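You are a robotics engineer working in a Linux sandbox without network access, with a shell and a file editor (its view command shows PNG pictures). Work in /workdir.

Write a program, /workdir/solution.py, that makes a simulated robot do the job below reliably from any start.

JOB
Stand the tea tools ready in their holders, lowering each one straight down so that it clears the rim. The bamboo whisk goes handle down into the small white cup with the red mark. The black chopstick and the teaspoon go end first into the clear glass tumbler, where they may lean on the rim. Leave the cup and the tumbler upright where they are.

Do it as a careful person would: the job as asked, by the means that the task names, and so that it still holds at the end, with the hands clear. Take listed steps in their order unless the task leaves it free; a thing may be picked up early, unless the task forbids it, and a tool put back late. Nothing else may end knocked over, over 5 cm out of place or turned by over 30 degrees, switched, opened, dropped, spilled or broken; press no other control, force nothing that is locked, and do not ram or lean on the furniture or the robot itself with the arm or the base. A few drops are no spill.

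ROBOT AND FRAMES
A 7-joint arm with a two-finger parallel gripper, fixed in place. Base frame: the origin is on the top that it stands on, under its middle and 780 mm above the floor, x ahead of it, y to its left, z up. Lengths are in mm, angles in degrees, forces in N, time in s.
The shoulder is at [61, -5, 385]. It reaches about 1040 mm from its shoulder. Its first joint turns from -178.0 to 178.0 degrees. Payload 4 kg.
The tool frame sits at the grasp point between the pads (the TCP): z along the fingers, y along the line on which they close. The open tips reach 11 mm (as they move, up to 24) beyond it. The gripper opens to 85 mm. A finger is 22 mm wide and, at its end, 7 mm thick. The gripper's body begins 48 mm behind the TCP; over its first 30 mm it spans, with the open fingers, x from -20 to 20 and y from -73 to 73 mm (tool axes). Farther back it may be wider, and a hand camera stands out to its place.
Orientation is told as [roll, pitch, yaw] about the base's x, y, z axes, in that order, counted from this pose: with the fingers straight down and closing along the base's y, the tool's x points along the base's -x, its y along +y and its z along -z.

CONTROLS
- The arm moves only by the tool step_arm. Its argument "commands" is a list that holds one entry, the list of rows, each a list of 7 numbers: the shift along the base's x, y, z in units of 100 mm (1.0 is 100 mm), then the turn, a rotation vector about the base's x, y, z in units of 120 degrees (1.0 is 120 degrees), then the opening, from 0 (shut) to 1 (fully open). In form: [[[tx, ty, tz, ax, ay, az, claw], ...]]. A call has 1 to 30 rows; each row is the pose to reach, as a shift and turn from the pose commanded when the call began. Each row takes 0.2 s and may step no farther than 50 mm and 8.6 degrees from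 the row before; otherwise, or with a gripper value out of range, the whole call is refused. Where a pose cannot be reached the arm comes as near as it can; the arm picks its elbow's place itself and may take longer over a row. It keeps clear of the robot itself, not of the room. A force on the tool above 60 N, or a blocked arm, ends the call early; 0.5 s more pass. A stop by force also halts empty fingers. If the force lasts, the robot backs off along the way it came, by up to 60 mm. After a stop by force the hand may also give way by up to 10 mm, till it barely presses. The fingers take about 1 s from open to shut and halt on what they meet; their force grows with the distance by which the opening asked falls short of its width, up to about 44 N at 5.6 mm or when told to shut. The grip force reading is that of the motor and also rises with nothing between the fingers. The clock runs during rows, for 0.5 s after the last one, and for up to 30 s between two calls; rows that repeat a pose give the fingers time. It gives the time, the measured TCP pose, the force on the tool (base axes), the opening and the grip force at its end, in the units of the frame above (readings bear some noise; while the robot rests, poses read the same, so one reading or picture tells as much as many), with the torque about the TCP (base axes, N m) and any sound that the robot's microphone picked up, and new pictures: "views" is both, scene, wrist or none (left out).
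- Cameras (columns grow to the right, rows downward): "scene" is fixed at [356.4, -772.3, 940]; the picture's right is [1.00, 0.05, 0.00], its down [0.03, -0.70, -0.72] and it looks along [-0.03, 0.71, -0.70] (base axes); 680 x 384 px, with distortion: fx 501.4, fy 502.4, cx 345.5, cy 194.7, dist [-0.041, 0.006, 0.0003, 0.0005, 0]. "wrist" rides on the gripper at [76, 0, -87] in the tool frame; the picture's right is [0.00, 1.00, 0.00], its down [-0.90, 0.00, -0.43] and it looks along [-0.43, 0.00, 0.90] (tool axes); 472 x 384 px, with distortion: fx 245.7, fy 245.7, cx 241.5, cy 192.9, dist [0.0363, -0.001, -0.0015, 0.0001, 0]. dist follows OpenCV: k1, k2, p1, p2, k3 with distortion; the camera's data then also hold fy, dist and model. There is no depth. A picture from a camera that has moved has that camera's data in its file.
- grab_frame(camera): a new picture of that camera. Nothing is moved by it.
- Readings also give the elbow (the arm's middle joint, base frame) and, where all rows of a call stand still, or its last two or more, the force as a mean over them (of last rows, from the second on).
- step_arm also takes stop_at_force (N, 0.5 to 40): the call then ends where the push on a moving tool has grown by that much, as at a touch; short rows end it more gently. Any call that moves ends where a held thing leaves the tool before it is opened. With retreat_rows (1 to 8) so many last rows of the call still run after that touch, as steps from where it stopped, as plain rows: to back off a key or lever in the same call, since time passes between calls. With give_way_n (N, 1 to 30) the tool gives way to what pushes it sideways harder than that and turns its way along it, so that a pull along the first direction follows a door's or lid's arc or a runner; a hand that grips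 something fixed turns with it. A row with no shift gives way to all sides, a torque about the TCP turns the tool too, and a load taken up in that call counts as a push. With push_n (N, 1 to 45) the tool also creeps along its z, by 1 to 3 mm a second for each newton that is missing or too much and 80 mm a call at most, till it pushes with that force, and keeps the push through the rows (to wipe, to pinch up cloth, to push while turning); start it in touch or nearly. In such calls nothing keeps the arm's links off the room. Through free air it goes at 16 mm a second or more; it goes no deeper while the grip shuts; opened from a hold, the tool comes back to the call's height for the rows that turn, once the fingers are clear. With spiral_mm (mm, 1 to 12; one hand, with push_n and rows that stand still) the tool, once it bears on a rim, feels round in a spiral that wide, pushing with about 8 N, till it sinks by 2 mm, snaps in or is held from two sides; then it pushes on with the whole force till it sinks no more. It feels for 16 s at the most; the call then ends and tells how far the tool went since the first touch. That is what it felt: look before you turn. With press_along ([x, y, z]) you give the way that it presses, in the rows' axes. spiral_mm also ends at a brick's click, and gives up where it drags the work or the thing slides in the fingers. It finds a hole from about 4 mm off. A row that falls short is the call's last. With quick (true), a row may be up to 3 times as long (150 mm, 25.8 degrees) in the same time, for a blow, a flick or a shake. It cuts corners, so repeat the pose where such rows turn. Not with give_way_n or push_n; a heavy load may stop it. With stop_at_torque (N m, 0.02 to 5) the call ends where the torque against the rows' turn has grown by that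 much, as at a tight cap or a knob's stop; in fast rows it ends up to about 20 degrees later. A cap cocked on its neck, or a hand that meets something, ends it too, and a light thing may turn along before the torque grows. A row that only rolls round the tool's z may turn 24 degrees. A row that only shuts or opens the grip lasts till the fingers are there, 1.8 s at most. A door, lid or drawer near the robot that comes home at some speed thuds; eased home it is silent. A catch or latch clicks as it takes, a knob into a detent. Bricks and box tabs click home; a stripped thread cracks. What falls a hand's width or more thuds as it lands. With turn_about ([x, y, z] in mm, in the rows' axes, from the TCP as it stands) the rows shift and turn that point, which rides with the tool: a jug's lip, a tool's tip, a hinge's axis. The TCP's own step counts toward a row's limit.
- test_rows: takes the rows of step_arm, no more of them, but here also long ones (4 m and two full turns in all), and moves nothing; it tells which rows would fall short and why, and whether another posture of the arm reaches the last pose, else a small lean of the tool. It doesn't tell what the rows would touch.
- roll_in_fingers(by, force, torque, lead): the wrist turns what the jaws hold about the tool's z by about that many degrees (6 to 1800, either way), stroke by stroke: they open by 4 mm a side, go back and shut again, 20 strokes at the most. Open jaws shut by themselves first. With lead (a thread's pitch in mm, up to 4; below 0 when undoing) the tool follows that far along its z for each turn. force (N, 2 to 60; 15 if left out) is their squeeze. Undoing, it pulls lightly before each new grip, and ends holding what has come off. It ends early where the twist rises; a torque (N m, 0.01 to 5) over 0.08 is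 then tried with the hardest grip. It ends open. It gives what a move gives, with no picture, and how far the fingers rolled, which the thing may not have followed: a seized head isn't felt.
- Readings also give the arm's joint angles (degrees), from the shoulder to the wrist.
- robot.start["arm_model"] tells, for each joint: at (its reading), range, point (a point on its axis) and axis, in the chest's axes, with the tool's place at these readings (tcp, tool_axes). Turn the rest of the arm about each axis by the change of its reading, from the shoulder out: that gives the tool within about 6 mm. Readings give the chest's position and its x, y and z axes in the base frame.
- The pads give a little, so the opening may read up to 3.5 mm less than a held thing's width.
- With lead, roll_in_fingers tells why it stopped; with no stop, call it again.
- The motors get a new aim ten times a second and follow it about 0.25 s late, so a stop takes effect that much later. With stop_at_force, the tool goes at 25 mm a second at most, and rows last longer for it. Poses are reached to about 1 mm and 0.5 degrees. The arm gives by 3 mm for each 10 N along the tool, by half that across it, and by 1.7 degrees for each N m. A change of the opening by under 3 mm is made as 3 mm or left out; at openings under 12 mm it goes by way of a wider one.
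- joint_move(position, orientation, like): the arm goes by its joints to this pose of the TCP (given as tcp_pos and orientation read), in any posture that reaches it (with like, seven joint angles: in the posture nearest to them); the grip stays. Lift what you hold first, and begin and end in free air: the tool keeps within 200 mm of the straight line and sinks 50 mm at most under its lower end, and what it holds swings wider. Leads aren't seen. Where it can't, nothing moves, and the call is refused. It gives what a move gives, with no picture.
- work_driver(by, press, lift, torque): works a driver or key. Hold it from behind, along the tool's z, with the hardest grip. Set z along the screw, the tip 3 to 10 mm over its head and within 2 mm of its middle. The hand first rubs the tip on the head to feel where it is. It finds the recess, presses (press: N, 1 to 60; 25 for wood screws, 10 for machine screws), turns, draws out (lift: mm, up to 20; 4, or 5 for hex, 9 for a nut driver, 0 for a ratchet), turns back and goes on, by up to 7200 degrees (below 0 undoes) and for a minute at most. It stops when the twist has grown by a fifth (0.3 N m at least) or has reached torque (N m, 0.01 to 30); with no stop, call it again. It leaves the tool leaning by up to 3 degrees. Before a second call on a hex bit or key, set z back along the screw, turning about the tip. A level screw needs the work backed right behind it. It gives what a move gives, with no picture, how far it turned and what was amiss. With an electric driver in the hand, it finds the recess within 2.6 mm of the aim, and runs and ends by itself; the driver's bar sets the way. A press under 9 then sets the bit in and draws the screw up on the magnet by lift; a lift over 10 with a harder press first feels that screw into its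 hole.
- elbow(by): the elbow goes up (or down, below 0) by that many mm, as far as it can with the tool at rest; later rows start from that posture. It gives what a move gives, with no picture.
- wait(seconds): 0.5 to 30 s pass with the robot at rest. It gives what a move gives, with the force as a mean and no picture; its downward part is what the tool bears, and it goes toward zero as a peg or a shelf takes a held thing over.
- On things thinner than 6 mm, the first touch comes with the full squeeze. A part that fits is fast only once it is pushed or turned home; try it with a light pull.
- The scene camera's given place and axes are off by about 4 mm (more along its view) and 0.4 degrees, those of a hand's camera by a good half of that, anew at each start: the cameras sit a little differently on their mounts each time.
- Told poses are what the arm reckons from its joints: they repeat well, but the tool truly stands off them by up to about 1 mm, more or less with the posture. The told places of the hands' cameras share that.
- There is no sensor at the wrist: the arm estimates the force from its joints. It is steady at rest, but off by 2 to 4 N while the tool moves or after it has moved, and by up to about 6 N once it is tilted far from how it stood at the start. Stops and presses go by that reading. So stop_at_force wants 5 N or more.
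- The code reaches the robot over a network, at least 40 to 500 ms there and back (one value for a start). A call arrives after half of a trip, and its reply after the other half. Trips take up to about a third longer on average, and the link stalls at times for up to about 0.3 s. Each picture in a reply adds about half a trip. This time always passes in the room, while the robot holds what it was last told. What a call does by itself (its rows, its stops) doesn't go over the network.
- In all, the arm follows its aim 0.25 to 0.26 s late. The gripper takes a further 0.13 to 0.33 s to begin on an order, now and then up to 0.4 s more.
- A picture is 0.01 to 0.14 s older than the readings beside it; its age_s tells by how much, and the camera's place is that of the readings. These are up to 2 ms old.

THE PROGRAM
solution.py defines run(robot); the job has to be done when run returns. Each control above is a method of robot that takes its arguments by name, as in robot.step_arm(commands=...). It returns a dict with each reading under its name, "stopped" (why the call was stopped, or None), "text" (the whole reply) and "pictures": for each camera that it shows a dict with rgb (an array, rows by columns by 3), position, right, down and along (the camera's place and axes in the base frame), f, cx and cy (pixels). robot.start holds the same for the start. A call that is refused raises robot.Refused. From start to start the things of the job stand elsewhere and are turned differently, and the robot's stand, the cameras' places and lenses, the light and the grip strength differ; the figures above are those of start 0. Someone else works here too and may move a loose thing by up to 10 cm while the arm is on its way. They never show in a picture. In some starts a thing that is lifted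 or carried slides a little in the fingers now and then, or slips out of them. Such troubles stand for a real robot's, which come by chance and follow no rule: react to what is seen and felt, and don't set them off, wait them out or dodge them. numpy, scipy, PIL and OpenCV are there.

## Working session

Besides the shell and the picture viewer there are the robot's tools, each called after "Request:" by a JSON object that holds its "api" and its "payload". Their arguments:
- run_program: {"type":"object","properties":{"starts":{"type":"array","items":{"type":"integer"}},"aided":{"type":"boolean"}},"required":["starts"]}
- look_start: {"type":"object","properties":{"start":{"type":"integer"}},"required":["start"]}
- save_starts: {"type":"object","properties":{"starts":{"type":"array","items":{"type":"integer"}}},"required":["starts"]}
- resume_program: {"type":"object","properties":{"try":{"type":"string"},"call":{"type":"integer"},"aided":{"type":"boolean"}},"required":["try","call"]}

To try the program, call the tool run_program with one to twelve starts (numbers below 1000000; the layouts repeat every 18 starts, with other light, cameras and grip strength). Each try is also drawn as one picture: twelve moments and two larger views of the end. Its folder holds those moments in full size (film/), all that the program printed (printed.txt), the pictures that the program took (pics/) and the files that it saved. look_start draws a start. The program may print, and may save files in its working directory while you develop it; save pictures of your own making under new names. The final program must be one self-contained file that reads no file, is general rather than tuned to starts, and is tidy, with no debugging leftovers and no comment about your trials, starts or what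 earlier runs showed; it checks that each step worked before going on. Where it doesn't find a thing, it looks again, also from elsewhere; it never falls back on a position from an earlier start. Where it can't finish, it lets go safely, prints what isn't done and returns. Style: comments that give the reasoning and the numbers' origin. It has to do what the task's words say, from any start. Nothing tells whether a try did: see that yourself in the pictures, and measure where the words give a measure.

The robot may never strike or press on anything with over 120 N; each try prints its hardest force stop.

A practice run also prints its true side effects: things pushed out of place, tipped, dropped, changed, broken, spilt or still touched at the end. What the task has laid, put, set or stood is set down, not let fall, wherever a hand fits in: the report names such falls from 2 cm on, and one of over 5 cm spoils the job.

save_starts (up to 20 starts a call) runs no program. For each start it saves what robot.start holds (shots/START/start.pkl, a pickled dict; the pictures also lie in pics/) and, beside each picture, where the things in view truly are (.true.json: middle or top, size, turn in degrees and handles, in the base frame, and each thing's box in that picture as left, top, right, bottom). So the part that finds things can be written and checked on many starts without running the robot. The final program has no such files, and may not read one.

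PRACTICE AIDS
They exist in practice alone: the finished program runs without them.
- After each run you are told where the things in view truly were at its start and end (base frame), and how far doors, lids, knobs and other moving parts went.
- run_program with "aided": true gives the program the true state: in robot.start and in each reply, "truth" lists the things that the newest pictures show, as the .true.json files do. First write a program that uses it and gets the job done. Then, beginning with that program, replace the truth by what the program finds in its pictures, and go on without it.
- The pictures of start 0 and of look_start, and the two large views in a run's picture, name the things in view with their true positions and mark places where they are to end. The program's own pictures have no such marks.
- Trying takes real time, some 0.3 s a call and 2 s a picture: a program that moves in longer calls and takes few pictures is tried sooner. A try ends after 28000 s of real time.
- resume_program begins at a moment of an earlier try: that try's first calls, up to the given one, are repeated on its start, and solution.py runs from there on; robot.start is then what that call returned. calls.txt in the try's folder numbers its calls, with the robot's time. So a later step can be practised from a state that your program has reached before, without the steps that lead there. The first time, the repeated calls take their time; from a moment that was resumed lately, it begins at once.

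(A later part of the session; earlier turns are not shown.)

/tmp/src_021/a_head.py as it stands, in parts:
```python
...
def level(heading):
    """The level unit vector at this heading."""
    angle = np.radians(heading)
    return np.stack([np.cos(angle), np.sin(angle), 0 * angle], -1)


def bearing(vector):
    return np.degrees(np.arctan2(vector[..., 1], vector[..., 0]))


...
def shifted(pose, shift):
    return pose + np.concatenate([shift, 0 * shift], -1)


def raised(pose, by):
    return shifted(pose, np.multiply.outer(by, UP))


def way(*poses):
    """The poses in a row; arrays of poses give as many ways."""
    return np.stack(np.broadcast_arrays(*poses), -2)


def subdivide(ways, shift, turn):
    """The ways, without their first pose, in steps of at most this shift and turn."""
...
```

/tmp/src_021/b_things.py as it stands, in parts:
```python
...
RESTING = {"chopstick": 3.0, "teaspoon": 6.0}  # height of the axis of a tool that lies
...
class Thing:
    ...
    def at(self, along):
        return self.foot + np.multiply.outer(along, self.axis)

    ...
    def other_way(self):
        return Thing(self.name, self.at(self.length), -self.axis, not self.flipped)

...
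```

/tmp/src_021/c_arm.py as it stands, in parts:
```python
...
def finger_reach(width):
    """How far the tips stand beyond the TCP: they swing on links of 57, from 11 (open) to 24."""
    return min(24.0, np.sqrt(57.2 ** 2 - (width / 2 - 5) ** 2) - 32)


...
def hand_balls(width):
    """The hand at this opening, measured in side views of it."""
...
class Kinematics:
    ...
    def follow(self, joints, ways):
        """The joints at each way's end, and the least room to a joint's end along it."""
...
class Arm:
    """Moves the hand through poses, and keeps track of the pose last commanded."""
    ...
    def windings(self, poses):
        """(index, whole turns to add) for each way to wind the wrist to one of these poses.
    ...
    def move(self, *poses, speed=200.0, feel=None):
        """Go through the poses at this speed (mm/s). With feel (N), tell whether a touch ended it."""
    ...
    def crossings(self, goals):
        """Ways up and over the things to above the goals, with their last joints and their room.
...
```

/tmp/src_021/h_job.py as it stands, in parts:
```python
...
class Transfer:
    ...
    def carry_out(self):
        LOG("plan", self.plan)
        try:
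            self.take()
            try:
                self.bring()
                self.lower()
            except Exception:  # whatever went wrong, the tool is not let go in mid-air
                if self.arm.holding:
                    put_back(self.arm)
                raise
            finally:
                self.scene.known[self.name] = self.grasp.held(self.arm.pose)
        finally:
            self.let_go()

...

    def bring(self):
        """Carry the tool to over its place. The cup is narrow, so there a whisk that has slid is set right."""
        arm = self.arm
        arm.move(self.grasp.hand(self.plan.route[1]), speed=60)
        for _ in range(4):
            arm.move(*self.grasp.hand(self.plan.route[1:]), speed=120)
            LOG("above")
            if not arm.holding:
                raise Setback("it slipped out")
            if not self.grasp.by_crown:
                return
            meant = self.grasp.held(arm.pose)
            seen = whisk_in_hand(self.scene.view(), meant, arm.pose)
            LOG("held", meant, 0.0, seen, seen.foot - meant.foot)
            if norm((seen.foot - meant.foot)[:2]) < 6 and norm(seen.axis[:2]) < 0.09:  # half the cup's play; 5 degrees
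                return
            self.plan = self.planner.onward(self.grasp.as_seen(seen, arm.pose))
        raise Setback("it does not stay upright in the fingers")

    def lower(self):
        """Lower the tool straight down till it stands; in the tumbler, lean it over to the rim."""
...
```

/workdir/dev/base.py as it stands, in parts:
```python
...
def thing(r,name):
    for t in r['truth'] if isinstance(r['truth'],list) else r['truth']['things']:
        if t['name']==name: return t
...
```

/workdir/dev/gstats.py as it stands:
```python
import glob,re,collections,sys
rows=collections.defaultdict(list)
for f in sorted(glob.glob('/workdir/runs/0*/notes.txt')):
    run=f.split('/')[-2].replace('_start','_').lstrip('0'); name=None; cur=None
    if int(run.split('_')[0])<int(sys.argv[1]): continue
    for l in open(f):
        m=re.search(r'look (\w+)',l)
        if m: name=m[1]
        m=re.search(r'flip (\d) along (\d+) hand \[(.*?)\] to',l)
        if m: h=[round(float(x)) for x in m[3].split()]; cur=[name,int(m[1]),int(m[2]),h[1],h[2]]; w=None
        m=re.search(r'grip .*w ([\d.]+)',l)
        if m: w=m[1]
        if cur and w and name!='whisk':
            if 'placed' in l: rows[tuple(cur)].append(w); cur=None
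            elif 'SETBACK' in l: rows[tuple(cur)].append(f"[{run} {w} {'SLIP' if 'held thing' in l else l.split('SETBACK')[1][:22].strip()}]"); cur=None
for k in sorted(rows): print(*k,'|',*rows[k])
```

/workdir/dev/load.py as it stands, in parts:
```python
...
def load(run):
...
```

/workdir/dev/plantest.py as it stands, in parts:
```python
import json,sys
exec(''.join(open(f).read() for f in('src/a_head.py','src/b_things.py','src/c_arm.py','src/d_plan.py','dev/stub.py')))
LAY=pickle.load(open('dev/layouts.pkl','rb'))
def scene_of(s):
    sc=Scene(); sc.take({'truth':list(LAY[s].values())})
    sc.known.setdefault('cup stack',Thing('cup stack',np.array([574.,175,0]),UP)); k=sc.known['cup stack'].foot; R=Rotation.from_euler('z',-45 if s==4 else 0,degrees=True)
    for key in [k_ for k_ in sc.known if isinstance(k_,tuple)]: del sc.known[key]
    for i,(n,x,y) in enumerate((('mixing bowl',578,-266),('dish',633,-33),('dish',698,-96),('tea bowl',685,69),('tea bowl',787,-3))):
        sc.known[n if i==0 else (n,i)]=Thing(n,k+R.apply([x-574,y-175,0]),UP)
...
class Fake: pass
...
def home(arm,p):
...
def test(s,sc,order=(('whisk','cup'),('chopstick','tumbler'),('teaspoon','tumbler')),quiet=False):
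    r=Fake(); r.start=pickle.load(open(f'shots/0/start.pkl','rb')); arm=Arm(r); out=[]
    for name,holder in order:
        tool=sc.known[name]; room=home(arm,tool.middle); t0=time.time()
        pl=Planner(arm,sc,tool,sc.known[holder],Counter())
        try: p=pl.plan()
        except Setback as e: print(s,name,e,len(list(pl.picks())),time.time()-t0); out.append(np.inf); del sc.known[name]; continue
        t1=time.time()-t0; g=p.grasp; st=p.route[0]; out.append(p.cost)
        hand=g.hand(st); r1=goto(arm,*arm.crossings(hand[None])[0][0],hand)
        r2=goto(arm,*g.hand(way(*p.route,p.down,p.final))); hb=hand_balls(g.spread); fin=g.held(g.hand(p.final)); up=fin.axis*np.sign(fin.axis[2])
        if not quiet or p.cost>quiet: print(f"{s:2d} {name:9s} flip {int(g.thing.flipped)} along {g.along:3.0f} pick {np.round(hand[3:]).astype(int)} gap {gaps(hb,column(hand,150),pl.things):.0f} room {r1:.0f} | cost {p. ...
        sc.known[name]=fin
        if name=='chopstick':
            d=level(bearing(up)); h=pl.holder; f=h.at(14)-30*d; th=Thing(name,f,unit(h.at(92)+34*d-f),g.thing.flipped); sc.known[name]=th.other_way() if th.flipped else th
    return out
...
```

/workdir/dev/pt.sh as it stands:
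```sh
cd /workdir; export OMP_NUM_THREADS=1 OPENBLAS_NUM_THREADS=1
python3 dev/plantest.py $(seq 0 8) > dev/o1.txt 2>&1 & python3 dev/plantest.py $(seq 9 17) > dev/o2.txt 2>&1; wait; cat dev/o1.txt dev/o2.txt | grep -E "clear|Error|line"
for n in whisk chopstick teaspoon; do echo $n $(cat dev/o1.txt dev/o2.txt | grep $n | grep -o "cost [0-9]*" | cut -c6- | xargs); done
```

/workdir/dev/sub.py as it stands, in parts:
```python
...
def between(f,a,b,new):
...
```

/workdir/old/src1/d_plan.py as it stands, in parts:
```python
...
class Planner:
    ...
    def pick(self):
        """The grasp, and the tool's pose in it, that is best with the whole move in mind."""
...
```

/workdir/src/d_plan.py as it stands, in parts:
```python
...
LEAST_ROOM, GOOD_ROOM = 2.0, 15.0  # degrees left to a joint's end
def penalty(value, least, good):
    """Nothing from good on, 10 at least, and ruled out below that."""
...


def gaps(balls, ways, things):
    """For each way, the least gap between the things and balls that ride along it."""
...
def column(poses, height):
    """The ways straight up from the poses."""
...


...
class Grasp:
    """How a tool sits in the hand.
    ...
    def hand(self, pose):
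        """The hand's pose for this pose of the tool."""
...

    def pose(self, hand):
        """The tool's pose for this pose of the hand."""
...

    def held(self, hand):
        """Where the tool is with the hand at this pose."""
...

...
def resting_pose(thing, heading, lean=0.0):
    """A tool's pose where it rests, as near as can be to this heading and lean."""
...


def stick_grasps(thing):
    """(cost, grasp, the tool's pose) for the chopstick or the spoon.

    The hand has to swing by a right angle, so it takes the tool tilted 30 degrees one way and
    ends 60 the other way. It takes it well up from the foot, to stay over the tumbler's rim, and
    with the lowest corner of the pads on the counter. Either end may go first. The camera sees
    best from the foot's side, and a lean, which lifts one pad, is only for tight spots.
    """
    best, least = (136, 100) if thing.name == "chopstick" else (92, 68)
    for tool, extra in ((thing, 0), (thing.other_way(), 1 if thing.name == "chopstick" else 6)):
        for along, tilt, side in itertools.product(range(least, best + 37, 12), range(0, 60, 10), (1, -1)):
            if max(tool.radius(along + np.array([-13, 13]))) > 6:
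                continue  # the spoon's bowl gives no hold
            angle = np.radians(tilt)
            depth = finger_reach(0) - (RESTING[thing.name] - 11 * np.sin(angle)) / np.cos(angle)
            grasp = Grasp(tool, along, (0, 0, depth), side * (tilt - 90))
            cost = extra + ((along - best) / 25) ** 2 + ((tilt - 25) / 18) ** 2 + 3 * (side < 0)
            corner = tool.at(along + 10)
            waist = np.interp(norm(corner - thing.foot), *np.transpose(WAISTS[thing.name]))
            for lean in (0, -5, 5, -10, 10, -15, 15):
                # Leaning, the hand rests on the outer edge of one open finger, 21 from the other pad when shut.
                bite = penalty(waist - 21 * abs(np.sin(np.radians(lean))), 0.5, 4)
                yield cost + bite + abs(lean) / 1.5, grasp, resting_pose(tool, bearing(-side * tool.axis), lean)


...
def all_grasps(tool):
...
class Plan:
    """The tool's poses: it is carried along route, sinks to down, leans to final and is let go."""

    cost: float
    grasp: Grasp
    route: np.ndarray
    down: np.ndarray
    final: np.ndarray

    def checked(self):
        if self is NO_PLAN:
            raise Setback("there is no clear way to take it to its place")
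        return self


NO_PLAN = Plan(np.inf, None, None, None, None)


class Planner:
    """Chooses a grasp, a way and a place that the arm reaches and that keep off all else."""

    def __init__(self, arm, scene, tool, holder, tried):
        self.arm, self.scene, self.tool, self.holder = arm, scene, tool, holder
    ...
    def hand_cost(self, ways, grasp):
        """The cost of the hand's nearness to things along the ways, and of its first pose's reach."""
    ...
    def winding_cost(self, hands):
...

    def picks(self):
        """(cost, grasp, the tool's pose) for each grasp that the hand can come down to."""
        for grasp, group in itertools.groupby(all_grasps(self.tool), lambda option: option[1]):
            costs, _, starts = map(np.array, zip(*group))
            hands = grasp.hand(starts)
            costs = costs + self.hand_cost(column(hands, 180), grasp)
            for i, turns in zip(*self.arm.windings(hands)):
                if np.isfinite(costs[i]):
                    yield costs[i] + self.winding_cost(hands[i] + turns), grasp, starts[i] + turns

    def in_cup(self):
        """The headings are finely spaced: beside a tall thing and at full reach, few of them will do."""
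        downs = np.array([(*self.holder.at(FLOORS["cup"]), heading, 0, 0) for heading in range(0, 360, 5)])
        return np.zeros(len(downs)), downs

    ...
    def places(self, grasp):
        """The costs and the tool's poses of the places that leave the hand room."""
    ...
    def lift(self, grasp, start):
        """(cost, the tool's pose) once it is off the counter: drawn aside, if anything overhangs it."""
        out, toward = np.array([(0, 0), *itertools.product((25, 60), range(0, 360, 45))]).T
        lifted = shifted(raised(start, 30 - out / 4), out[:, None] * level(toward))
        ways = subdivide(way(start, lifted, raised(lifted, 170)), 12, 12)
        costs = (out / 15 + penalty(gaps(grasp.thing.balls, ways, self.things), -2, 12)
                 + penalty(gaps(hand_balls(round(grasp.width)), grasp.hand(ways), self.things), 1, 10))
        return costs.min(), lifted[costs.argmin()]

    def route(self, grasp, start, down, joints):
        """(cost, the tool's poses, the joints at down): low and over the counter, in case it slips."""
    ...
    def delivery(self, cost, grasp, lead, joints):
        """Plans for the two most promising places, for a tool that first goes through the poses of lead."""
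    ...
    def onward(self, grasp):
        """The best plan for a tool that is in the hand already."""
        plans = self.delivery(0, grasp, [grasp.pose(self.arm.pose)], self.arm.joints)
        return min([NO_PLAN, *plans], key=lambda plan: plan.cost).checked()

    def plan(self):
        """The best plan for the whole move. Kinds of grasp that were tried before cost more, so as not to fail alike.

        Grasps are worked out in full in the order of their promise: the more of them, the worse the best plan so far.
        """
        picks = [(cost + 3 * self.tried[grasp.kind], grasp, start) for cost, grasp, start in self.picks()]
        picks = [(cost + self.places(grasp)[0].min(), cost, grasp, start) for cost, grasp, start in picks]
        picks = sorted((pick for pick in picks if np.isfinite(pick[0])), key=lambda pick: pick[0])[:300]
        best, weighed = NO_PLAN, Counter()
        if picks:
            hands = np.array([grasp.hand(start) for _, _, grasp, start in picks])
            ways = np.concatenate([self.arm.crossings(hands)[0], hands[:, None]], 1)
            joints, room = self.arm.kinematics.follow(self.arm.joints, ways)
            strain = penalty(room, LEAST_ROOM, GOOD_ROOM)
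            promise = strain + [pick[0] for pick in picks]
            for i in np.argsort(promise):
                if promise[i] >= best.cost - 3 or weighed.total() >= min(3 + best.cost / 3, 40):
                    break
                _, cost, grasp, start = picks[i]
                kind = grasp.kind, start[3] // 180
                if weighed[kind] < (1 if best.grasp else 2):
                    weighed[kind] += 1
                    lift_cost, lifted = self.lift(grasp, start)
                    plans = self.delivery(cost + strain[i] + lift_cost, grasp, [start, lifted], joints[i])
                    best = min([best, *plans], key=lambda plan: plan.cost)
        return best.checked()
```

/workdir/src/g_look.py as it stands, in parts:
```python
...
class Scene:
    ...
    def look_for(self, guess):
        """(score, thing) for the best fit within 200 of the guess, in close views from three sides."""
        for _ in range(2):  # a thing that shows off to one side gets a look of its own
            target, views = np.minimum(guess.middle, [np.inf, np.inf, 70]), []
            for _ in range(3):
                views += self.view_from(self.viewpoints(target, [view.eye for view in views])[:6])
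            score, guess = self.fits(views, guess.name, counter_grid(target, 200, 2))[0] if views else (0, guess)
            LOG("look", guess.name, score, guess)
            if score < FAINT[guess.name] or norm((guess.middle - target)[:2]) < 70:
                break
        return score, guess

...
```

View /workdir/runs/022_start650003/film.png

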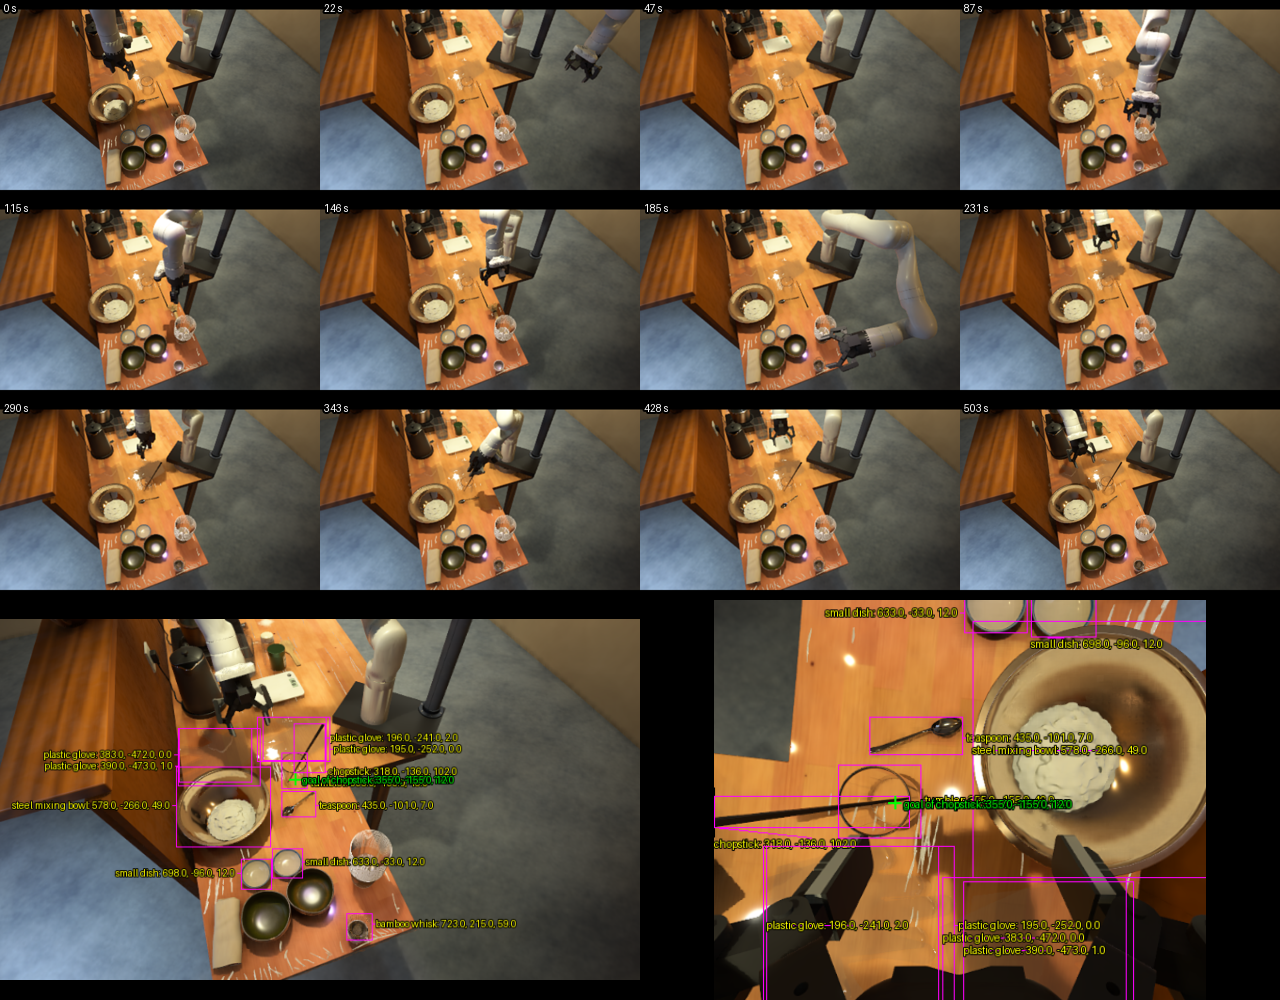

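```bash
cd /workdir; export OMP_NUM_THREADS=1 OPENBLAS_NUM_THREADS=1; cat > /tmp/ed.py <<'E'
import sys; sys.path.insert(0,'dev'); from sub import *
f='src/d_plan.py'
sub(f,'def stick_grasps(thing):','def stick_grasps(thing, least_bite=0.5):')
sub(f,'''    best from the foot's side, and a lean, which lifts one pad, is only for tight spots.
    """''','''    best from the foot's side, and a lean, which lifts one pad, is only for tight spots. The bite is
    how far the pads get under the tool's waist.
    """''')
sub(f,'(thing.other_way(), 1 if thing.name == "chopstick" else 6)','(thing.other_way(), 1 if thing.name == "chopstick" else 8)')
sub(f,'range(least, best + 37, 12)','range(least, thing.length - 20, 12)')
sub(f,'np.radians(lean))), 0.5, 4)','np.radians(lean))), least_bite, 3)')
sub(f,'''    final: np.ndarray

    def checked''','''    final: np.ndarray
    dragged: bool = False  # it is only drawn over the counter, from where it lies to down

    def checked''')
between(f,'    def picks(self):','    def in_cup(self):','''    def held_cost(self, ways, grasp):
        """The cost of the nearness to things of a tool that leaves its place by these ways, and of the hand."""
        ways = subdivide(ways, 12, 12)
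        return (penalty(gaps(grasp.thing.balls, ways, self.things), -2, 12)
                + penalty(gaps(hand_balls(round(grasp.width)), grasp.hand(ways), self.things), 1, 10))

    def clear_picks(self, options):
        """(cost, grasp, the tool's pose) for those of the options that leave the hand room to come down.

        Kinds of grasp that were tried before cost more, so as not to fail alike.
        """
        for grasp, group in itertools.groupby(options, lambda option: option[1]):
            costs, _, starts = map(np.array, zip(*group))
            hands = grasp.hand(starts)
            costs = costs + 3 * self.tried[grasp.kind] + self.hand_cost(column(hands, 180), grasp)
            for i, turns in zip(*self.arm.windings(hands)):
                if np.isfinite(costs[i]):
                    yield costs[i] + self.winding_cost(hands[i] + turns), grasp, starts[i] + turns

    def picks(self, options, outlook):
        """(promise, cost, grasp, the tool's pose, the joints) for the options that the arm can take, best first.

        The promise is the cost so far and the least that is still to come, which outlook tells for a grasp.
        """
        picks = [(cost + outlook(grasp), cost, grasp, start) for cost, grasp, start in self.clear_picks(options)]
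        picks = sorted((pick for pick in picks if np.isfinite(pick[0])), key=lambda pick: pick[0])[:300]
        if not picks:
            return []
        promises, costs, grasps, starts = zip(*picks)
        hands = np.array([grasp.hand(start) for grasp, start in zip(grasps, starts)])
        ways = np.concatenate([self.arm.crossings(hands)[0], hands[:, None]], 1)
        joints, room = self.arm.kinematics.follow(self.arm.joints, ways)
        strain = penalty(room, LEAST_ROOM, GOOD_ROOM)
        picks = zip(strain + promises, strain + costs, grasps, starts, joints)
        return sorted(picks, key=lambda pick: pick[0])[:np.isfinite(strain).sum()]

''')
sub(f,'''        ways = subdivide(way(start, lifted, raised(lifted, 170)), 12, 12)
        costs = (out / 15 + penalty(gaps(grasp.thing.balls, ways, self.things), -2, 12)
                 + penalty(gaps(hand_balls(round(grasp.width)), grasp.hand(ways), self.things), 1, 10))
''','''        costs = out / 15 + self.held_cost(way(start, lifted, raised(lifted, 170)), grasp)
''')
between(f,'    def plan(self):',None,'''    def carry(self):
        """The best plan to take the tool up and carry it to a place.

        Grasps are worked out in full in the order of their promise: the more of them, the worse the best plan so far.
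        """
        best, weighed = NO_PLAN, Counter()
        picks = self.picks(all_grasps(self.tool), lambda grasp: self.places(grasp)[0].min())
        for promise, cost, grasp, start, joints in picks:
            if promise >= best.cost - 3 or weighed.total() >= min(3 + best.cost / 3, 40):
                break
            kind = grasp.kind, start[3] // 180
            if weighed[kind] < (1 if best.grasp else 2):
                weighed[kind] += 1
                lift_cost, lifted = self.lift(grasp, start)
                best = cheapest(best, *self.delivery(cost + lift_cost, grasp, [start, lifted], joints))
        return best

    def drags(self):
        """Plans to draw a lying stick to one of the four most open places near it, to be carried on from there.

        It is not lifted, so any pinch will do, and half the cost of the grasp is left out.
        """
        out, toward = np.array(list(itertools.product((45, 90, 135), range(0, 360, 30)))).T
        shifts, options = out[:, None] * level(bearing(self.tool.axis) + toward), []
        on_counter = self.scene.on_counter(self.tool.at([0, self.tool.length]) + shifts[:, None], 0).all(1)
        for _, cost, grasp, start, joints in self.picks(stick_grasps(self.tool, least_bite=-1), lambda _: 0)[:6]:
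            ends = shifted(start, shifts)
            _, room = self.arm.kinematics.follow(joints, grasp.hand(way(start, ends)))
            costs = (cost / 2 + out / 45 + penalty(on_counter, 0.5, 1) + penalty(room, LEAST_ROOM, GOOD_ROOM)
                     + self.held_cost(way(start, ends), grasp) + self.hand_cost(column(grasp.hand(ends), 180), grasp)
                     + penalty(gaps(grasp.thing.balls, column(ends, 100), self.things), 0, 70))
            options.append([Plan(cost, grasp, way(start), end, end, dragged=True) for cost, end in zip(costs, ends)])
        for plan in sorted((cheapest(*plans) for plans in zip(*options)), key=lambda plan: plan.cost)[:4]:
            if plan is not NO_PLAN:
                moved = plan.grasp.held(plan.grasp.hand(plan.down))
                onward = Planner(self.arm, self.scene, moved, self.holder, self.tried).carry()
                yield replace(plan, cost=plan.cost + min(onward.cost, 100))  # with no way on, a second drag may do

    def plan(self):
        """The best next move. Carrying a stick from an open place costs under 18, so more means it is hemmed in."""
        best = self.carry()
        if self.tool.name != "whisk" and best.cost > 18:
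            best = cheapest(best, *self.drags())
        return best.checked()


''')
sub(f,'''NO_PLAN = Plan(np.inf, None, None, None, None)

''','''NO_PLAN = Plan(np.inf, None, None, None, None)


def cheapest(*plans):
    return min([NO_PLAN, *plans], key=lambda plan: plan.cost)

''')
sub(f,'''        plans = self.delivery(0, grasp, [grasp.pose(self.arm.pose)], self.arm.joints)
        return min([NO_PLAN, *plans], key=lambda plan: plan.cost).checked()''','''        return cheapest(*self.delivery(0, grasp, [grasp.pose(self.arm.pose)], self.arm.joints)).checked()''')
f='src/h_job.py'
sub(f,'''                self.bring()
                self.lower()
''','''                if self.plan.dragged:
                    self.drag()
                else:
                    self.bring()
                    self.lower()
''')
sub(f,'''    def bring(self):''','''    def drag(self):
        """Draw the tool out into the open, with the fingers just clear of the counter."""
        low = raised(self.arm.pose, 2)
        self.arm.move(low, low + self.plan.down - self.plan.route[0], speed=25, feel=7)

    def bring(self):''')
f='dev/plantest.py'
sub(f,"len(list(pl.picks()))","len(list(pl.clear_picks(all_grasps(tool))))")
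sub(f,"        t1=time.time()-t0; g=p.grasp;","""        for _ in range(3):
          if p.dragged:
            g=p.grasp; hand=g.hand(p.route[0]); hb=hand_balls(g.spread)
            print(f"{s:2d} {name:9s} DRAG flip {int(g.thing.flipped)} along {g.along:3.0f} pick {np.round(hand).astype(int)} gap {gaps(hb,column(hand,150),pl.things):.0f} by {(p.down-p.route[0])[:2].round()} cst {p.cost:.1f} direct {pl.carry().cost:.1f} t {time.time()-t0:.1f}")
            tool=sc.known[name]=g.held(g.hand(p.down)); home(arm,tool.middle); t0=time.time(); pl=Planner(arm,sc,tool,sc.known[holder],Counter()); p=pl.plan()
        t1=time.time()-t0; g=p.grasp;""")
E
python3 /tmp/ed.py; sh dev/pt.sh; cat dev/o1.txt dev/o2.txt | grep -v whisk; awk 'length>120' src/*.py
```

```text
  File "/workdir/dev/plantest.py", line 36, in <module>
  File "/workdir/dev/plantest.py", line 30, in test
  File "<string>", line 433, in gaps
ValueError: cannot reshape array of size 0 into shape (0,newaxis)
whisk 0 0 3 9 3 3 5 3 3 2 18 4 2 6 6
chopstick 2 2 3 2 4 3 2 2 3 3 3 2 2 3 2
teaspoon 10 10 11 17 9 10 11 8 9 15 7 9 11 10
 0 chopstick flip 0 along 136 pick [-135   20    0] gap 25 room 20 | cost 2.6 h -75 off 9 toolgap 72 lean 35>150 top 116 gap 25,25,24 room 13 t 2.4
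 0 teaspoon  flip 0 along 104 pick [-135   10    0] gap 25 room 44 | cost 10.9 h -120 off 17 toolgap 10 lean 0>60 top 136 gap 25,15,15 room 19 t 1.8
 1 chopstick flip 0 along 136 pick [-135   20    0] gap 25 room 15 | cost 2.0 h -120 off 9 toolgap 72 lean 35>150 top 116 gap 25,25,24 room 16 t 4.0
 1 teaspoon  flip 0 along 104 pick [-37  10   0] gap 25 room 15 | cost 10.5 h -120 off 17 toolgap 10 lean 0>60 top 116 gap 25,15,15 room 15 t 2.3
 2 chopstick flip 0 along 124 pick [-135   20    0] gap 22 room 14 | cost 3.9 h -105 off 9 toolgap 71 lean 35>150 top 136 gap 25,25,12 room 12 t 3.4
 2 teaspoon  flip 0 along 104 pick [170  20   0] gap 25 room 20 | cost 11.8 h -120 off 17 toolgap 10 lean 10>60 top 136 gap 25,20,12 room 20 t 2.9
 3 chopstick flip 0 along 136 pick [-130   20    0] gap 25 room 19 | cost 2.1 h -120 off 9 toolgap 72 lean 35>150 top 116 gap 25,25,24 room 17 t 4.5
 3 teaspoon  flip 1 along  80 pick [-58  40   0] gap 25 room 14 | cost 17.5 h -135 off 17 toolgap 10 lean 0>-135 top 136 gap 25,12,12 room 14 t 1.4
 4 chopstick flip 0 along 148 pick [78 30  0] gap 25 room 12 | cost 4.0 h 30 off 9 toolgap 72 lean 35>120 top 136 gap 25,25,25 room 12 t 3.0
 4 teaspoon  flip 0 along 104 pick [-180   20    0] gap 20 room 38 | cost 9.1 h -150 off 17 toolgap 10 lean 10>30 top 136 gap 25,20,12 room 28 t 2.0
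 5 chopstick flip 0 along 160 pick [-135   30    0] gap 19 room 15 | cost 3.1 h -120 off 9 toolgap 72 lean 35>150 top 116 gap 25,25,25 room 16 t 3.2
Traceback (most recent call last):
  File "/workdir/dev/plantest.py", line 36, in <module>
    for s in map(int,sys.argv[1:]): test(s,scene_of(s))
                                    ~~~~^^^^^^^^^^^^^^^
  File "/workdir/dev/plantest.py", line 30, in test
    if not quiet or p.cost>quiet: print(f"{s:2d} {name:9s} flip {int(g.thing.flipped)} along {g.along:3.0f} pick {np.round(hand[3:]).astype(int)} gap {gaps(hb,column(hand,150),pl.things):.0f} room {r1:.0f} | cost {p.cost:.1f} h {p.down[3]:.0f} off {norm(p.down[:2]-pl.holder.foot[:2]):.0f} toolgap {gaps(g.thing.balls,column(p.down,80),pl.others):.0f} lean {np.degrees(np.arccos(up[2])):.0f}>{bearing(up):.0f} top {p.route[:,2].max():.0f} gap {gaps(hb,g.hand(p.route[2:]),pl.things):.0f},{gaps(hb,g.hand(p.down)[None],pl.things):.0f},{gaps(hb,g.leaving(g.hand(p.final)),pl.things):.0f} room {r2:.0f} t {t1:.1f}")
                                                                                                                                                                                                                                                                                                                                                                                                                                                            ~~~~^^^^^^^^^^^^^^^^^^^^^^^^^^^^^^^^^^
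  File "<string>", line 433, in gaps
ValueError: cannot reshape array of size 0 into shape (0,newaxis)
/workdir/dev/plantest.py:30: RuntimeWarning: invalid value encountered in arccos
  if not quiet or p.cost>quiet: print(f"{s:2d} {name:9s} flip {int(g.thing.flipped)} along {g.along:3.0f} pick {np.round(hand[3:]).astype(int)} gap {gaps(hb,column(hand,150),pl.things):.0f} room {r1:.0f} | cost {p.cost:.1f} h {p.down[3]:.0f} off {norm(p.down[:2]-pl.holder.foot[:2]):.0f} toolgap {gaps(g.thing.balls,column(p.down,80),pl.others):.0f} lean {np.degrees(np.arccos(up[2])):.0f}>{bearing(up):.0f} top {p.route[:,2].max():.0f} gap {gaps(hb,g.hand(p.route[2:]),pl.things):.0f},{gaps(hb,g.hand(p.down)[None],pl.things):.0f},{gaps(hb,g.leaving(g.hand(p.final)),pl.things):.0f} room {r2:.0f} t {t1:.1f}")
 9 chopstick flip 0 along 136 pick [-135   20    0] gap 25 room 15 | cost 2.2 h -105 off 9 toolgap 71 lean 35>150 top 136 gap 25,25,24 room 15 t 4.5
 9 teaspoon  flip 0 along 104 pick [-122   10    0] gap 25 room 44 | cost 10.6 h -120 off 17 toolgap 10 lean 0>60 top 136 gap 25,15,15 room 25 t 1.6
10 chopstick flip 0 along 136 pick [-131   20    0] gap 25 room 15 | cost 2.3 h -105 off 9 toolgap 71 lean 35>150 top 136 gap 25,25,24 room 14 t 3.9
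10 teaspoon  flip 0 along 104 pick [44 10  0] gap 21 room 31 | cost 11.5 h -135 off 17 toolgap 7 lean 0>45 top 116 gap 25,15,15 room 22 t 1.7
11 chopstick flip 1 along 136 pick [-125   20    0] gap 25 room 13 | cost 3.9 h -135 off 9 toolgap 72 lean 35>150 top 136 gap 25,25,25 room 13 t 5.4
11 teaspoon  flip 0 along 104 pick [-117   20    0] gap 25 room 37 | cost 8.7 h -120 off 17 toolgap 9 lean 10>60 top 136 gap 25,20,12 room 26 t 1.9
12 chopstick flip 0 along 160 pick [-132   30    0] gap 18 room 13 | cost 3.5 h -105 off 9 toolgap 72 lean 35>-180 top 136 gap 25,25,25 room 16 t 2.4
12 teaspoon  flip 0 along  92 pick [-122   40    0] gap 12 room 32 | cost 9.8 h -90 off 17 toolgap 10 lean 0>-90 top 136 gap 25,16,16 room 29 t 1.0
13 chopstick flip 1 along 136 pick [135  20   0] gap 23 room 29 | cost 3.6 h 120 off 9 toolgap 72 lean 35>-150 top 136 gap 25,25,25 room 26 t 3.9
13 teaspoon  flip 0 along 104 pick [155  10   0] gap 25 room 33 | cost 15.2 h 120 off 17 toolgap 9 lean 0>-60 top 136 gap 25,15,15 room 32 t 1.7
14 chopstick flip 0 along 136 pick [-135   20    0] gap 25 room 15 | cost 2.1 h -120 off 9 toolgap 71 lean 35>150 top 136 gap 25,25,24 room 15 t 4.4
14 teaspoon  flip 0 along  92 pick [-66  30   0] gap 25 room 22 | cost 7.0 h -120 off 17 toolgap 10 lean 0>125 top 116 gap 25,16,16 room 22 t 2.4
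15 chopstick flip 0 along 136 pick [-135   20    0] gap 25 room 15 | cost 2.8 h -105 off 9 toolgap 72 lean 35>150 top 136 gap 25,25,24 room 12 t 2.9
15 teaspoon  flip 0 along 104 pick [-135   20    0] gap 20 room 39 | cost 9.0 h -120 off 17 toolgap 10 lean 10>60 top 136 gap 25,20,12 room 20 t 1.9
16 chopstick flip 0 along 124 pick [-135   20    0] gap 20 room 14 | cost 3.8 h -120 off 9 toolgap 72 lean 35>150 top 136 gap 25,25,13 room 12 t 3.4
16 teaspoon  flip 0 along 104 pick [-24  10   0] gap 25 room 12 | cost 11.6 h -120 off 17 toolgap 10 lean 0>60 top 116 gap 25,15,15 room 12 t 2.0
17 chopstick flip 0 along 136 pick [-135   30    0] gap 25 room 18 | cost 2.2 h -105 off 9 toolgap 72 lean 35>150 top 116 gap 25,25,25 room 18 t 3.6
17 teaspoon  flip 0 along 104 pick [-135   10    0] gap 25 room 44 | cost 10.8 h -120 off 17 toolgap 10 lean 0>60 top 136 gap 25,15,15 room 22 t 1.9Traceback (most recent call last):
  File "/tmp/ed.py", line 133, in <module>
    sub(f,"len(list(pl.picks()))","len(list(pl.clear_picks(all_grasps(tool))))")
    ~~~^^^^^^^^^^^^^^^^^^^^^^^^^^^^^^^^^^^^^^^^^^^^^^^^^^^^^^^^^^^^^^^^^^^^^^^^^
  File "/workdir/dev/sub.py", line 4, in sub
    s=open(_p(f)).read(); assert s.count(a)==1,(s.count(a),a[:60]); open(_p(f),'w').write(s.replace(a,b))
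      ~~~~^^^^^^^
FileNotFoundError: [Errno 2] No such file or directory: '/workdir/src/plantest.py'
```

```bash
cd /workdir; export OMP_NUM_THREADS=1 OPENBLAS_NUM_THREADS=1; cat > /tmp/ed.py <<'E'
f='dev/plantest.py'
def sub(f,a,b):
    s=open(f).read(); assert s.count(a)==1; open(f,'w').write(s.replace(a,b))
sub(f,"len(list(pl.picks()))","len(list(pl.clear_picks(all_grasps(tool))))")
sub(f,"        t1=time.time()-t0; g=p.grasp;","""        for _ in range(3):
          if p.dragged:
            g=p.grasp; hand=g.hand(p.route[0]); hb=hand_balls(g.spread)
            print(f"{s:2d} {name:9s} DRAG flip {int(g.thing.flipped)} along {g.along:3.0f} pick {np.round(hand).astype(int)} gap {gaps(hb,column(hand,150),pl.things):.0f} by {(p.down-p.route[0])[:2].round()} cst {p.cost:.1f} t {time.time()-t0:.1f} direct {pl.carry().cost:.1f}")
            tool=sc.known[name]=g.held(g.hand(p.down)); home(arm,tool.middle); t0=time.time(); pl=Planner(arm,sc,tool,sc.known[holder],Counter()); p=pl.plan()
        if p.dragged: print('ENDLESS DRAG'); out.append(np.inf); continue
        t1=time.time()-t0; g=p.grasp;""")
E
python3 /tmp/ed.py; python3 dev/plantest.py 5 6 & python3 dev/plantest2.py teaspoon 0 18; wait
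```

```text
 5 whisk     flip 0 along  95 pick [-80 -10   0] gap 19 room 34 | cost 3.0 h -80 off 0 toolgap 47 lean 0>100 top 89 gap 23,25,25 room 25 t 0.8
 5 chopstick flip 0 along 160 pick [-135   30    0] gap 19 room 15 | cost 3.1 h -120 off 9 toolgap 72 lean 35>150 top 116 gap 25,25,25 room 16 t 3.7
 5 teaspoon  DRAG flip 0 along  68 pick [ 426 -104   26  -45   20  -15] gap 3 by [ 35. 130.] cst 23.0 t 11.6 direct inf
 5 teaspoon  flip 0 along 104 pick [-45  20   0] gap 25 room 14 | cost 8.3 h -120 off 17 toolgap 10 lean 10>60 top 116 gap 25,20,12 room 13 t 2.7
 6 whisk     flip 0 along  95 pick [  0 -20   0] gap 25 room 38 | cost 3.4 h -95 off 0 toolgap 47 lean 0>85 top 89 gap 25,25,25 room 22 t 0.9
 6 chopstick flip 0 along 136 pick [-142   30    0] gap 18 room 14 | cost 2.6 h -105 off 9 toolgap 72 lean 35>150 top 116 gap 25,25,25 room 15 t 3.2
 6 teaspoon  flip 0 along 104 pick [-42  10   0] gap 19 room 8 | cost 16.4 h -120 off 17 toolgap 10 lean 0>60 top 136 gap 25,15,15 room 8 t 2.0
 0 teaspoon  DRAG flip 0 along  92 pick [489 -53  26 157  10   0] gap 21 by [-27.  36.] cst 17.1 t 13.8 direct 30.4
 3 teaspoon  DRAG flip 0 along  68 pick [440 -35  25  -8  10 -10] gap 13 by [27. 36.] cst 18.3 t 9.7 direct 38.7
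 5 teaspoon  DRAG flip 1 along  80 pick [418 -94  26 147  20  15] gap 12 by [49. 76.] cst 24.1 t 9.6 direct inf
 6 teaspoon  DRAG flip 0 along  80 pick [372 -26  24 -45   0   0] gap 25 by [44. 12.] cst 16.8 t 14.1 direct 23.1
 7 teaspoon  DRAG flip 1 along  80 pick [558 -53  26   2  30 -15] gap 18 by [-71. 115.] cst 28.0 t 8.4 direct 34.2
10 teaspoon  DRAG flip 0 along  68 pick [ 553  -46   26 -126   20    0] gap 14 by [-36.  27.] cst 13.2 t 7.5 direct 25.1
11 teaspoon  DRAG flip 0 along 104 pick [470 -71  26  10 -30   0] gap 13 by [-16.  89.] cst 21.1 t 8.5 direct 28.4
14 teaspoon  DRAG flip 1 along  80 pick [447 -62  26 -50  20   0] gap 18 by [-15.  89.] cst 15.0 t 10.2 direct 31.1
15 teaspoon  DRAG flip 0 along  92 pick [ 489   24   26 -164   20    0] gap 25 by [-44.  11.] cst 17.6 t 12.7 direct 24.7
teaspoon fail 0 of 18 [14. 16.] 7.9s
```

```bash
cd /workdir; export OMP_NUM_THREADS=1 OPENBLAS_NUM_THREADS=1; cat > dev/t150.py <<'E'
exec(open('dev/plantest.py').read().split("if __name__")[0])
sc=scene_of(5); test(5,sc,(('whisk','cup'),('chopstick','tumbler')))
r=Fake(); r.start=pickle.load(open(f'shots/0/start.pkl','rb')); arm=Arm(r)
tool=sc.known['teaspoon']; home(arm,tool.middle); pl=Planner(arm,sc,tool,sc.known['tumbler'],Counter())
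def sg(thing):
    for tool in (thing,thing.other_way()):
        for along, tilt, side in itertools.product(range(8, 141, 12), range(0, 60, 10), (1, -1)):
            if tool.flipped and along<12: continue
            angle = np.radians(tilt)
            depth = finger_reach(0) - (RESTING[thing.name] - 11 * np.sin(angle)) / np.cos(angle)
            grasp = Grasp(tool, along, (0, 0, depth), side * (tilt - 90))
            for lean in (0, -5, 5, -10, 10, -15, 15):
                yield abs(lean) / 1.5, grasp, resting_pose(tool, bearing(-side * tool.axis), lean)
for _,c,g,st,j in pl.picks(sg(tool),lambda g:0)[:60]:
    h=g.hand(st); print(round(c,1),g.thing.flipped,g.along,g.bend,h.round(),[(t.name,int(gaps(hand_balls(g.spread),column(h,150),[t]).round())) for t in pl.things if gaps(hand_balls(g.spread),column(h,150),[t])<20])
E
python3 dev/t150.py; python3 dev/gstats.py 9
```

```text
 5 whisk     flip 0 along  95 pick [-80 -10   0] gap 19 room 34 | cost 3.0 h -80 off 0 toolgap 47 lean 0>100 top 89 gap 23,25,25 room 25 t 0.8
 5 chopstick flip 0 along 160 pick [-135   30    0] gap 19 room 15 | cost 3.1 h -120 off 9 toolgap 72 lean 35>150 top 116 gap 25,25,25 room 16 t 3.4
4.2 False 8 -80 [ 467. -153.   26.  -45.   10.   -0.] [('mixing bowl', 10), ('tumbler', 13)]
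5.0 False 20 -90 [ 461. -147.   24.  -45.    0.   -0.] [('mixing bowl', 8), ('tumbler', 17)]
5.0 True 116 90 [ 459. -145.   24.  -45.    0.   -0.] [('mixing bowl', 8), ('tumbler', 13)]
5.2 False 8 80 [ 467. -153.   26.  135.  -10.   -0.] [('mixing bowl', 10), ('tumbler', 13)]
5.5 False 140 -80 [375. -59.  25. -45.  10.  -5.] [('tumbler', 18)]
6.5 False 140 -80 [374. -60.  26. -45.  10.  -0.] [('tumbler', 14)]
6.8 False 32 -90 [ 453. -139.   24.  -45.    0.   -0.] [('mixing bowl', 8), ('tumbler', 6)]
7.0 False 140 -80 [376. -58.  25. -45.  10. -10.] []
7.8 False 32 90 [ 453. -139.   24.  135.   -0.   -0.] [('mixing bowl', 6), ('tumbler', 6)]
7.8 True 116 -90 [ 459. -145.   24.  135.    0.   -0.] [('mixing bowl', 6), ('tumbler', 13)]
7.8 False 20 90 [ 461. -147.   24.  135.   -0.   -0.] [('mixing bowl', 6), ('tumbler', 17)]
8.3 False 20 -80 [ 461. -143.   25.  -45.   10.  -10.] [('tumbler', 13)]
8.3 False 8 -80 [ 466. -155.   25.  -45.   10.    5.] [('mixing bowl', 8), ('tumbler', 10)]
8.3 False 8 -80 [ 469. -152.   25.  -45.   10.   -5.] [('mixing bowl', 8), ('tumbler', 17)]
8.3 False 20 -90 [ 460. -148.   24.  -45.    0.    5.] [('mixing bowl', 8), ('tumbler', 14)]
8.3 True 116 90 [ 457. -146.   24.  -45.    0.    5.] [('mixing bowl', 8), ('tumbler', 10)]
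8.3 False 20 -90 [ 462. -146.   24.  -45.   -0.   -5.] [('mixing bowl', 8)]
8.3 True 116 90 [ 460. -143.   24.  -45.   -0.   -5.] [('mixing bowl', 8), ('tumbler', 17)]
8.3 False 32 -90 [ 454. -138.   24.  -45.   -0.   -5.] [('mixing bowl', 8), ('tumbler', 10)]
8.5 True 128 90 [ 467. -153.   24.  -45.    0.   -0.] [('mixing bowl', 4)]
8.6 False 128 -80 [385. -66.  25. -45.  10. -10.] [('tumbler', 13)]
8.7 False 140 80 [374. -60.  26. 135. -10.  -0.] [('tumbler', 14)]
8.9 False 20 -80 [ 460. -144.   25.  -45.   10.   -5.] [('tumbler', 7)]
8.9 True 104 90 [ 451. -135.   24.  -45.   -0.   -5.] [('mixing bowl', 8), ('tumbler', 7)]
9.3 False 20 80 [ 461. -143.   25.  135.  -10.   10.] [('mixing bowl', 14), ('tumbler', 13)]
9.4 False 8 80 [ 469. -152.   25.  135.  -10.    5.] [('mixing bowl', 8), ('tumbler', 17)]
9.4 False 8 80 [ 466. -155.   25.  135.  -10.   -5.] [('mixing bowl', 8), ('tumbler', 10)]
9.5 False 140 -90 [379. -60.  24. -45.   0. -10.] [('tumbler', 11)]
9.6 True 128 -90 [ 467. -153.   24.  135.    0.   -0.] [('mixing bowl', 4)]
9.8 False 20 -80 [ 459. -145.   26.  -45.   10.   -0.] [('tumbler', 3)]
9.8 True 104 90 [ 450. -136.   24.  -45.    0.   -0.] [('mixing bowl', 8), ('tumbler', 3)]
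10.0 False 20 80 [ 460. -144.   25.  135.  -10.    5.] [('mixing bowl', 15), ('tumbler', 7)]
10.1 False 140 -80 [378. -56.  25. -45.  10. -15.] []
10.1 False 128 -80 [386. -65.  25. -45.  10. -15.] [('tumbler', 19)]
10.2 False 128 70 [382. -63.  26. 135. -20.  10.] []
10.2 False 20 -80 [ 462. -141.   25.  -45.   10.  -15.] [('mixing bowl', 18), ('tumbler', 19)]
10.2 False 8 -70 [ 467. -148.   26.  -45.   20.  -10.] [('mixing bowl', 9), ('tumbler', 10)]
10.2 False 128 -80 [384. -67.  25. -45.  10.  -5.] [('tumbler', 7)]
10.3 False 116 -70 [391. -72.  26. -45.  20. -10.] [('tumbler', 15)]
10.3 False 140 -90 [380. -59.  23. -45.   0. -15.] [('tumbler', 17)]
10.3 False 116 70 [391. -72.  26. 135. -20.  10.] [('tumbler', 15)]
10.3 False 140 90 [379. -60.  24. 135.  -0.  10.] [('tumbler', 11)]
10.4 False 116 -70 [392. -71.  26. -45.  20. -15.] []
10.4 False 128 -70 [382. -63.  26. -45.  20. -10.] []
10.7 True 104 -90 [ 451. -135.   24.  135.    0.    5.] [('mixing bowl', 7), ('tumbler', 7)]
10.8 False 128 -70 [383. -62.  26. -45.  20. -15.] []
10.8 True 104 -90 [ 450. -136.   24.  135.    0.   -0.] [('mixing bowl', 6), ('tumbler', 3)]
10.8 False 20 80 [ 459. -145.   26.  135.  -10.   -0.] [('mixing bowl', 15), ('tumbler', 3)]
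10.9 False 128 70 [381. -65.  26. 135. -20.   5.] [('tumbler', 18)]
10.9 False 140 80 [378. -56.  25. 135. -10.  15.] []
11.0 False 128 80 [386. -65.  25. 135. -10.  15.] [('tumbler', 19)]
11.0 False 116 70 [392. -71.  26. 135. -20.  15.] []
11.1 False 140 -90 [378. -61.  24. -45.  -0.  -5.] [('tumbler', 5)]
11.1 False 32 90 [ 454. -138.   24.  135.    0.    5.] [('mixing bowl', 6), ('tumbler', 10)]
11.1 False 140 90 [380. -59.  23. 135.  -0.  15.] [('tumbler', 17)]
11.2 True 116 -90 [ 460. -143.   24.  135.    0.    5.] [('mixing bowl', 6), ('tumbler', 17)]
11.2 False 20 90 [ 462. -146.   24.  135.    0.    5.] [('mixing bowl', 6)]
11.2 True 116 -90 [ 457. -146.   24.  135.   -0.   -5.] [('mixing bowl', 6), ('tumbler', 10)]
11.2 False 20 90 [ 460. -148.   24.  135.   -0.   -5.] [('mixing bowl', 6), ('tumbler', 14)]
11.2 False 140 70 [374. -55.  26. 135. -20.  10.] []
chopstick 0 124 20 0 | [19_124 5.2 SLIP] 5.2
chopstick 0 124 30 0 | 5.5
chopstick 0 136 -30 0 | 5.5
chopstick 0 136 10 0 | 5.5
chopstick 0 136 20 0 | [19_122 0.0 the fingers did not g] 5.8 5.8 5.5
chopstick 0 136 30 0 | 5.6 5.7 [18_115 5.5 SLIP] 5.5 5.5 5.6 5.6 5.6 [19_129 0.0 the fingers did not g] 5.6 5.6 5.6 5.6
chopstick 0 148 20 0 | 5.5 5.5 5.4 5.8
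chopstick 0 160 30 0 | 6.0 6.1 5.9 5.9 6.1
chopstick 1 124 20 0 | 4.8
chopstick 1 124 30 0 | 4.8 4.8 4.7 4.9
chopstick 1 136 20 0 | 4.4
chopstick 1 136 30 0 | 4.3
cup 0 95 -40 -17 | 56.0
cup 0 95 -20 0 | 57.6 57.1
cup 0 95 -10 0 | 57.0 57.2
cup 0 95 0 0 | 57.6 57.6 57.1 57.6 57.0 57.3 57.7 57.6 57.0 57.5 57.3 57.6
cup 0 95 19 0 | 57.4
cup 0 95 20 0 | 56.8 57.6 [13_61 57.0 the move ended early]
cup 0 95 22 -11 | 55.9
cup 0 95 40 17 | 55.9 55.9
cup 0 95 52 11 | 56.4
cup 1 80 -6 0 | 23.2
cup 1 80 65 0 | 23.2
teaspoon 0 92 -30 10 | 8.0 [22_650003 3.2 SLIP]
teaspoon 0 92 -10 15 | [22_650003 0.0 the fingers did not g]
teaspoon 0 92 10 0 | 8.1
teaspoon 0 92 30 0 | 8.0 7.9
teaspoon 0 92 40 0 | 8.0 8.0
teaspoon 0 104 -20 0 | 8.2 2.7 8.5 9.0 8.4
teaspoon 0 104 -10 0 | [18_114 8.7 SLIP] 8.5 9.0
teaspoon 0 104 0 0 | 8.5
teaspoon 0 104 10 0 | 8.9 8.7 9.0 [19_124 8.9 SLIP] 8.8 8.7 8.8 8.6 8.2 8.7 [20_135 8.8 SLIP] 8.4 [20_142 8.5 SLIP]
teaspoon 0 104 20 0 | 8.8 [18_119 8.8 SLIP] 8.8 8.7 8.8 8.8
teaspoon 0 116 -20 0 | [20_131 9.2 SLIP]
teaspoon 1 80 -40 0 | 6.5
tumbler 0 92 -30 5 | 7.9
tumbler 0 92 -30 10 | 7.6
tumbler 0 92 30 0 | 8.0
tumbler 0 104 -20 0 | 8.8 8.4 [13_58 8.4 SLIP] 8.4 8.8
tumbler 0 104 -10 0 | 8.3 8.3
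tumbler 0 104 -10 5 | [12_49 0.0 the fingers did not g]
tumbler 0 104 10 0 | 8.8 8.3 8.8 8.8 9.0 8.5 8.8 8.5 8.5 [17_107 8.3 SLIP] 8.4
tumbler 0 104 20 0 | 8.9 8.9
tumbler 0 116 -10 0 | 9.2
tumbler 0 124 20 0 | 5.2 5.2
tumbler 0 136 0 0 | 5.7
tumbler 0 136 10 0 | [17_105 5.7 SLIP]
tumbler 0 136 20 0 | 5.5 5.5 5.6 5.8 5.6 5.6 5.6 [17_105 4.4 the tumbler's floor i] 5.8 5.6 [17_109 5.7 the way is out of rea] [17_111 5.6 the way is out of rea]
tumbler 0 136 30 0 | [13_58 5.6 SLIP] 5.7 5.6
tumbler 0 136 40 0 | 5.6 5.6
tumbler 0 160 -30 0 | 6.0
tumbler 0 160 10 0 | 6.0
tumbler 0 160 20 0 | 6.0
tumbler 0 172 20 0 | [10_56 6.0 the tumbler's floor i]
tumbler 0 172 30 0 | 6.0
tumbler 1 80 -40 0 | 6.3
tumbler 1 80 50 0 | [12_49 6.5 SLIP] [17_111 6.3 the tumbler's floor i]
tumbler 1 124 20 0 | 4.8
tumbler 1 124 30 0 | 4.7 4.7 4.8
```

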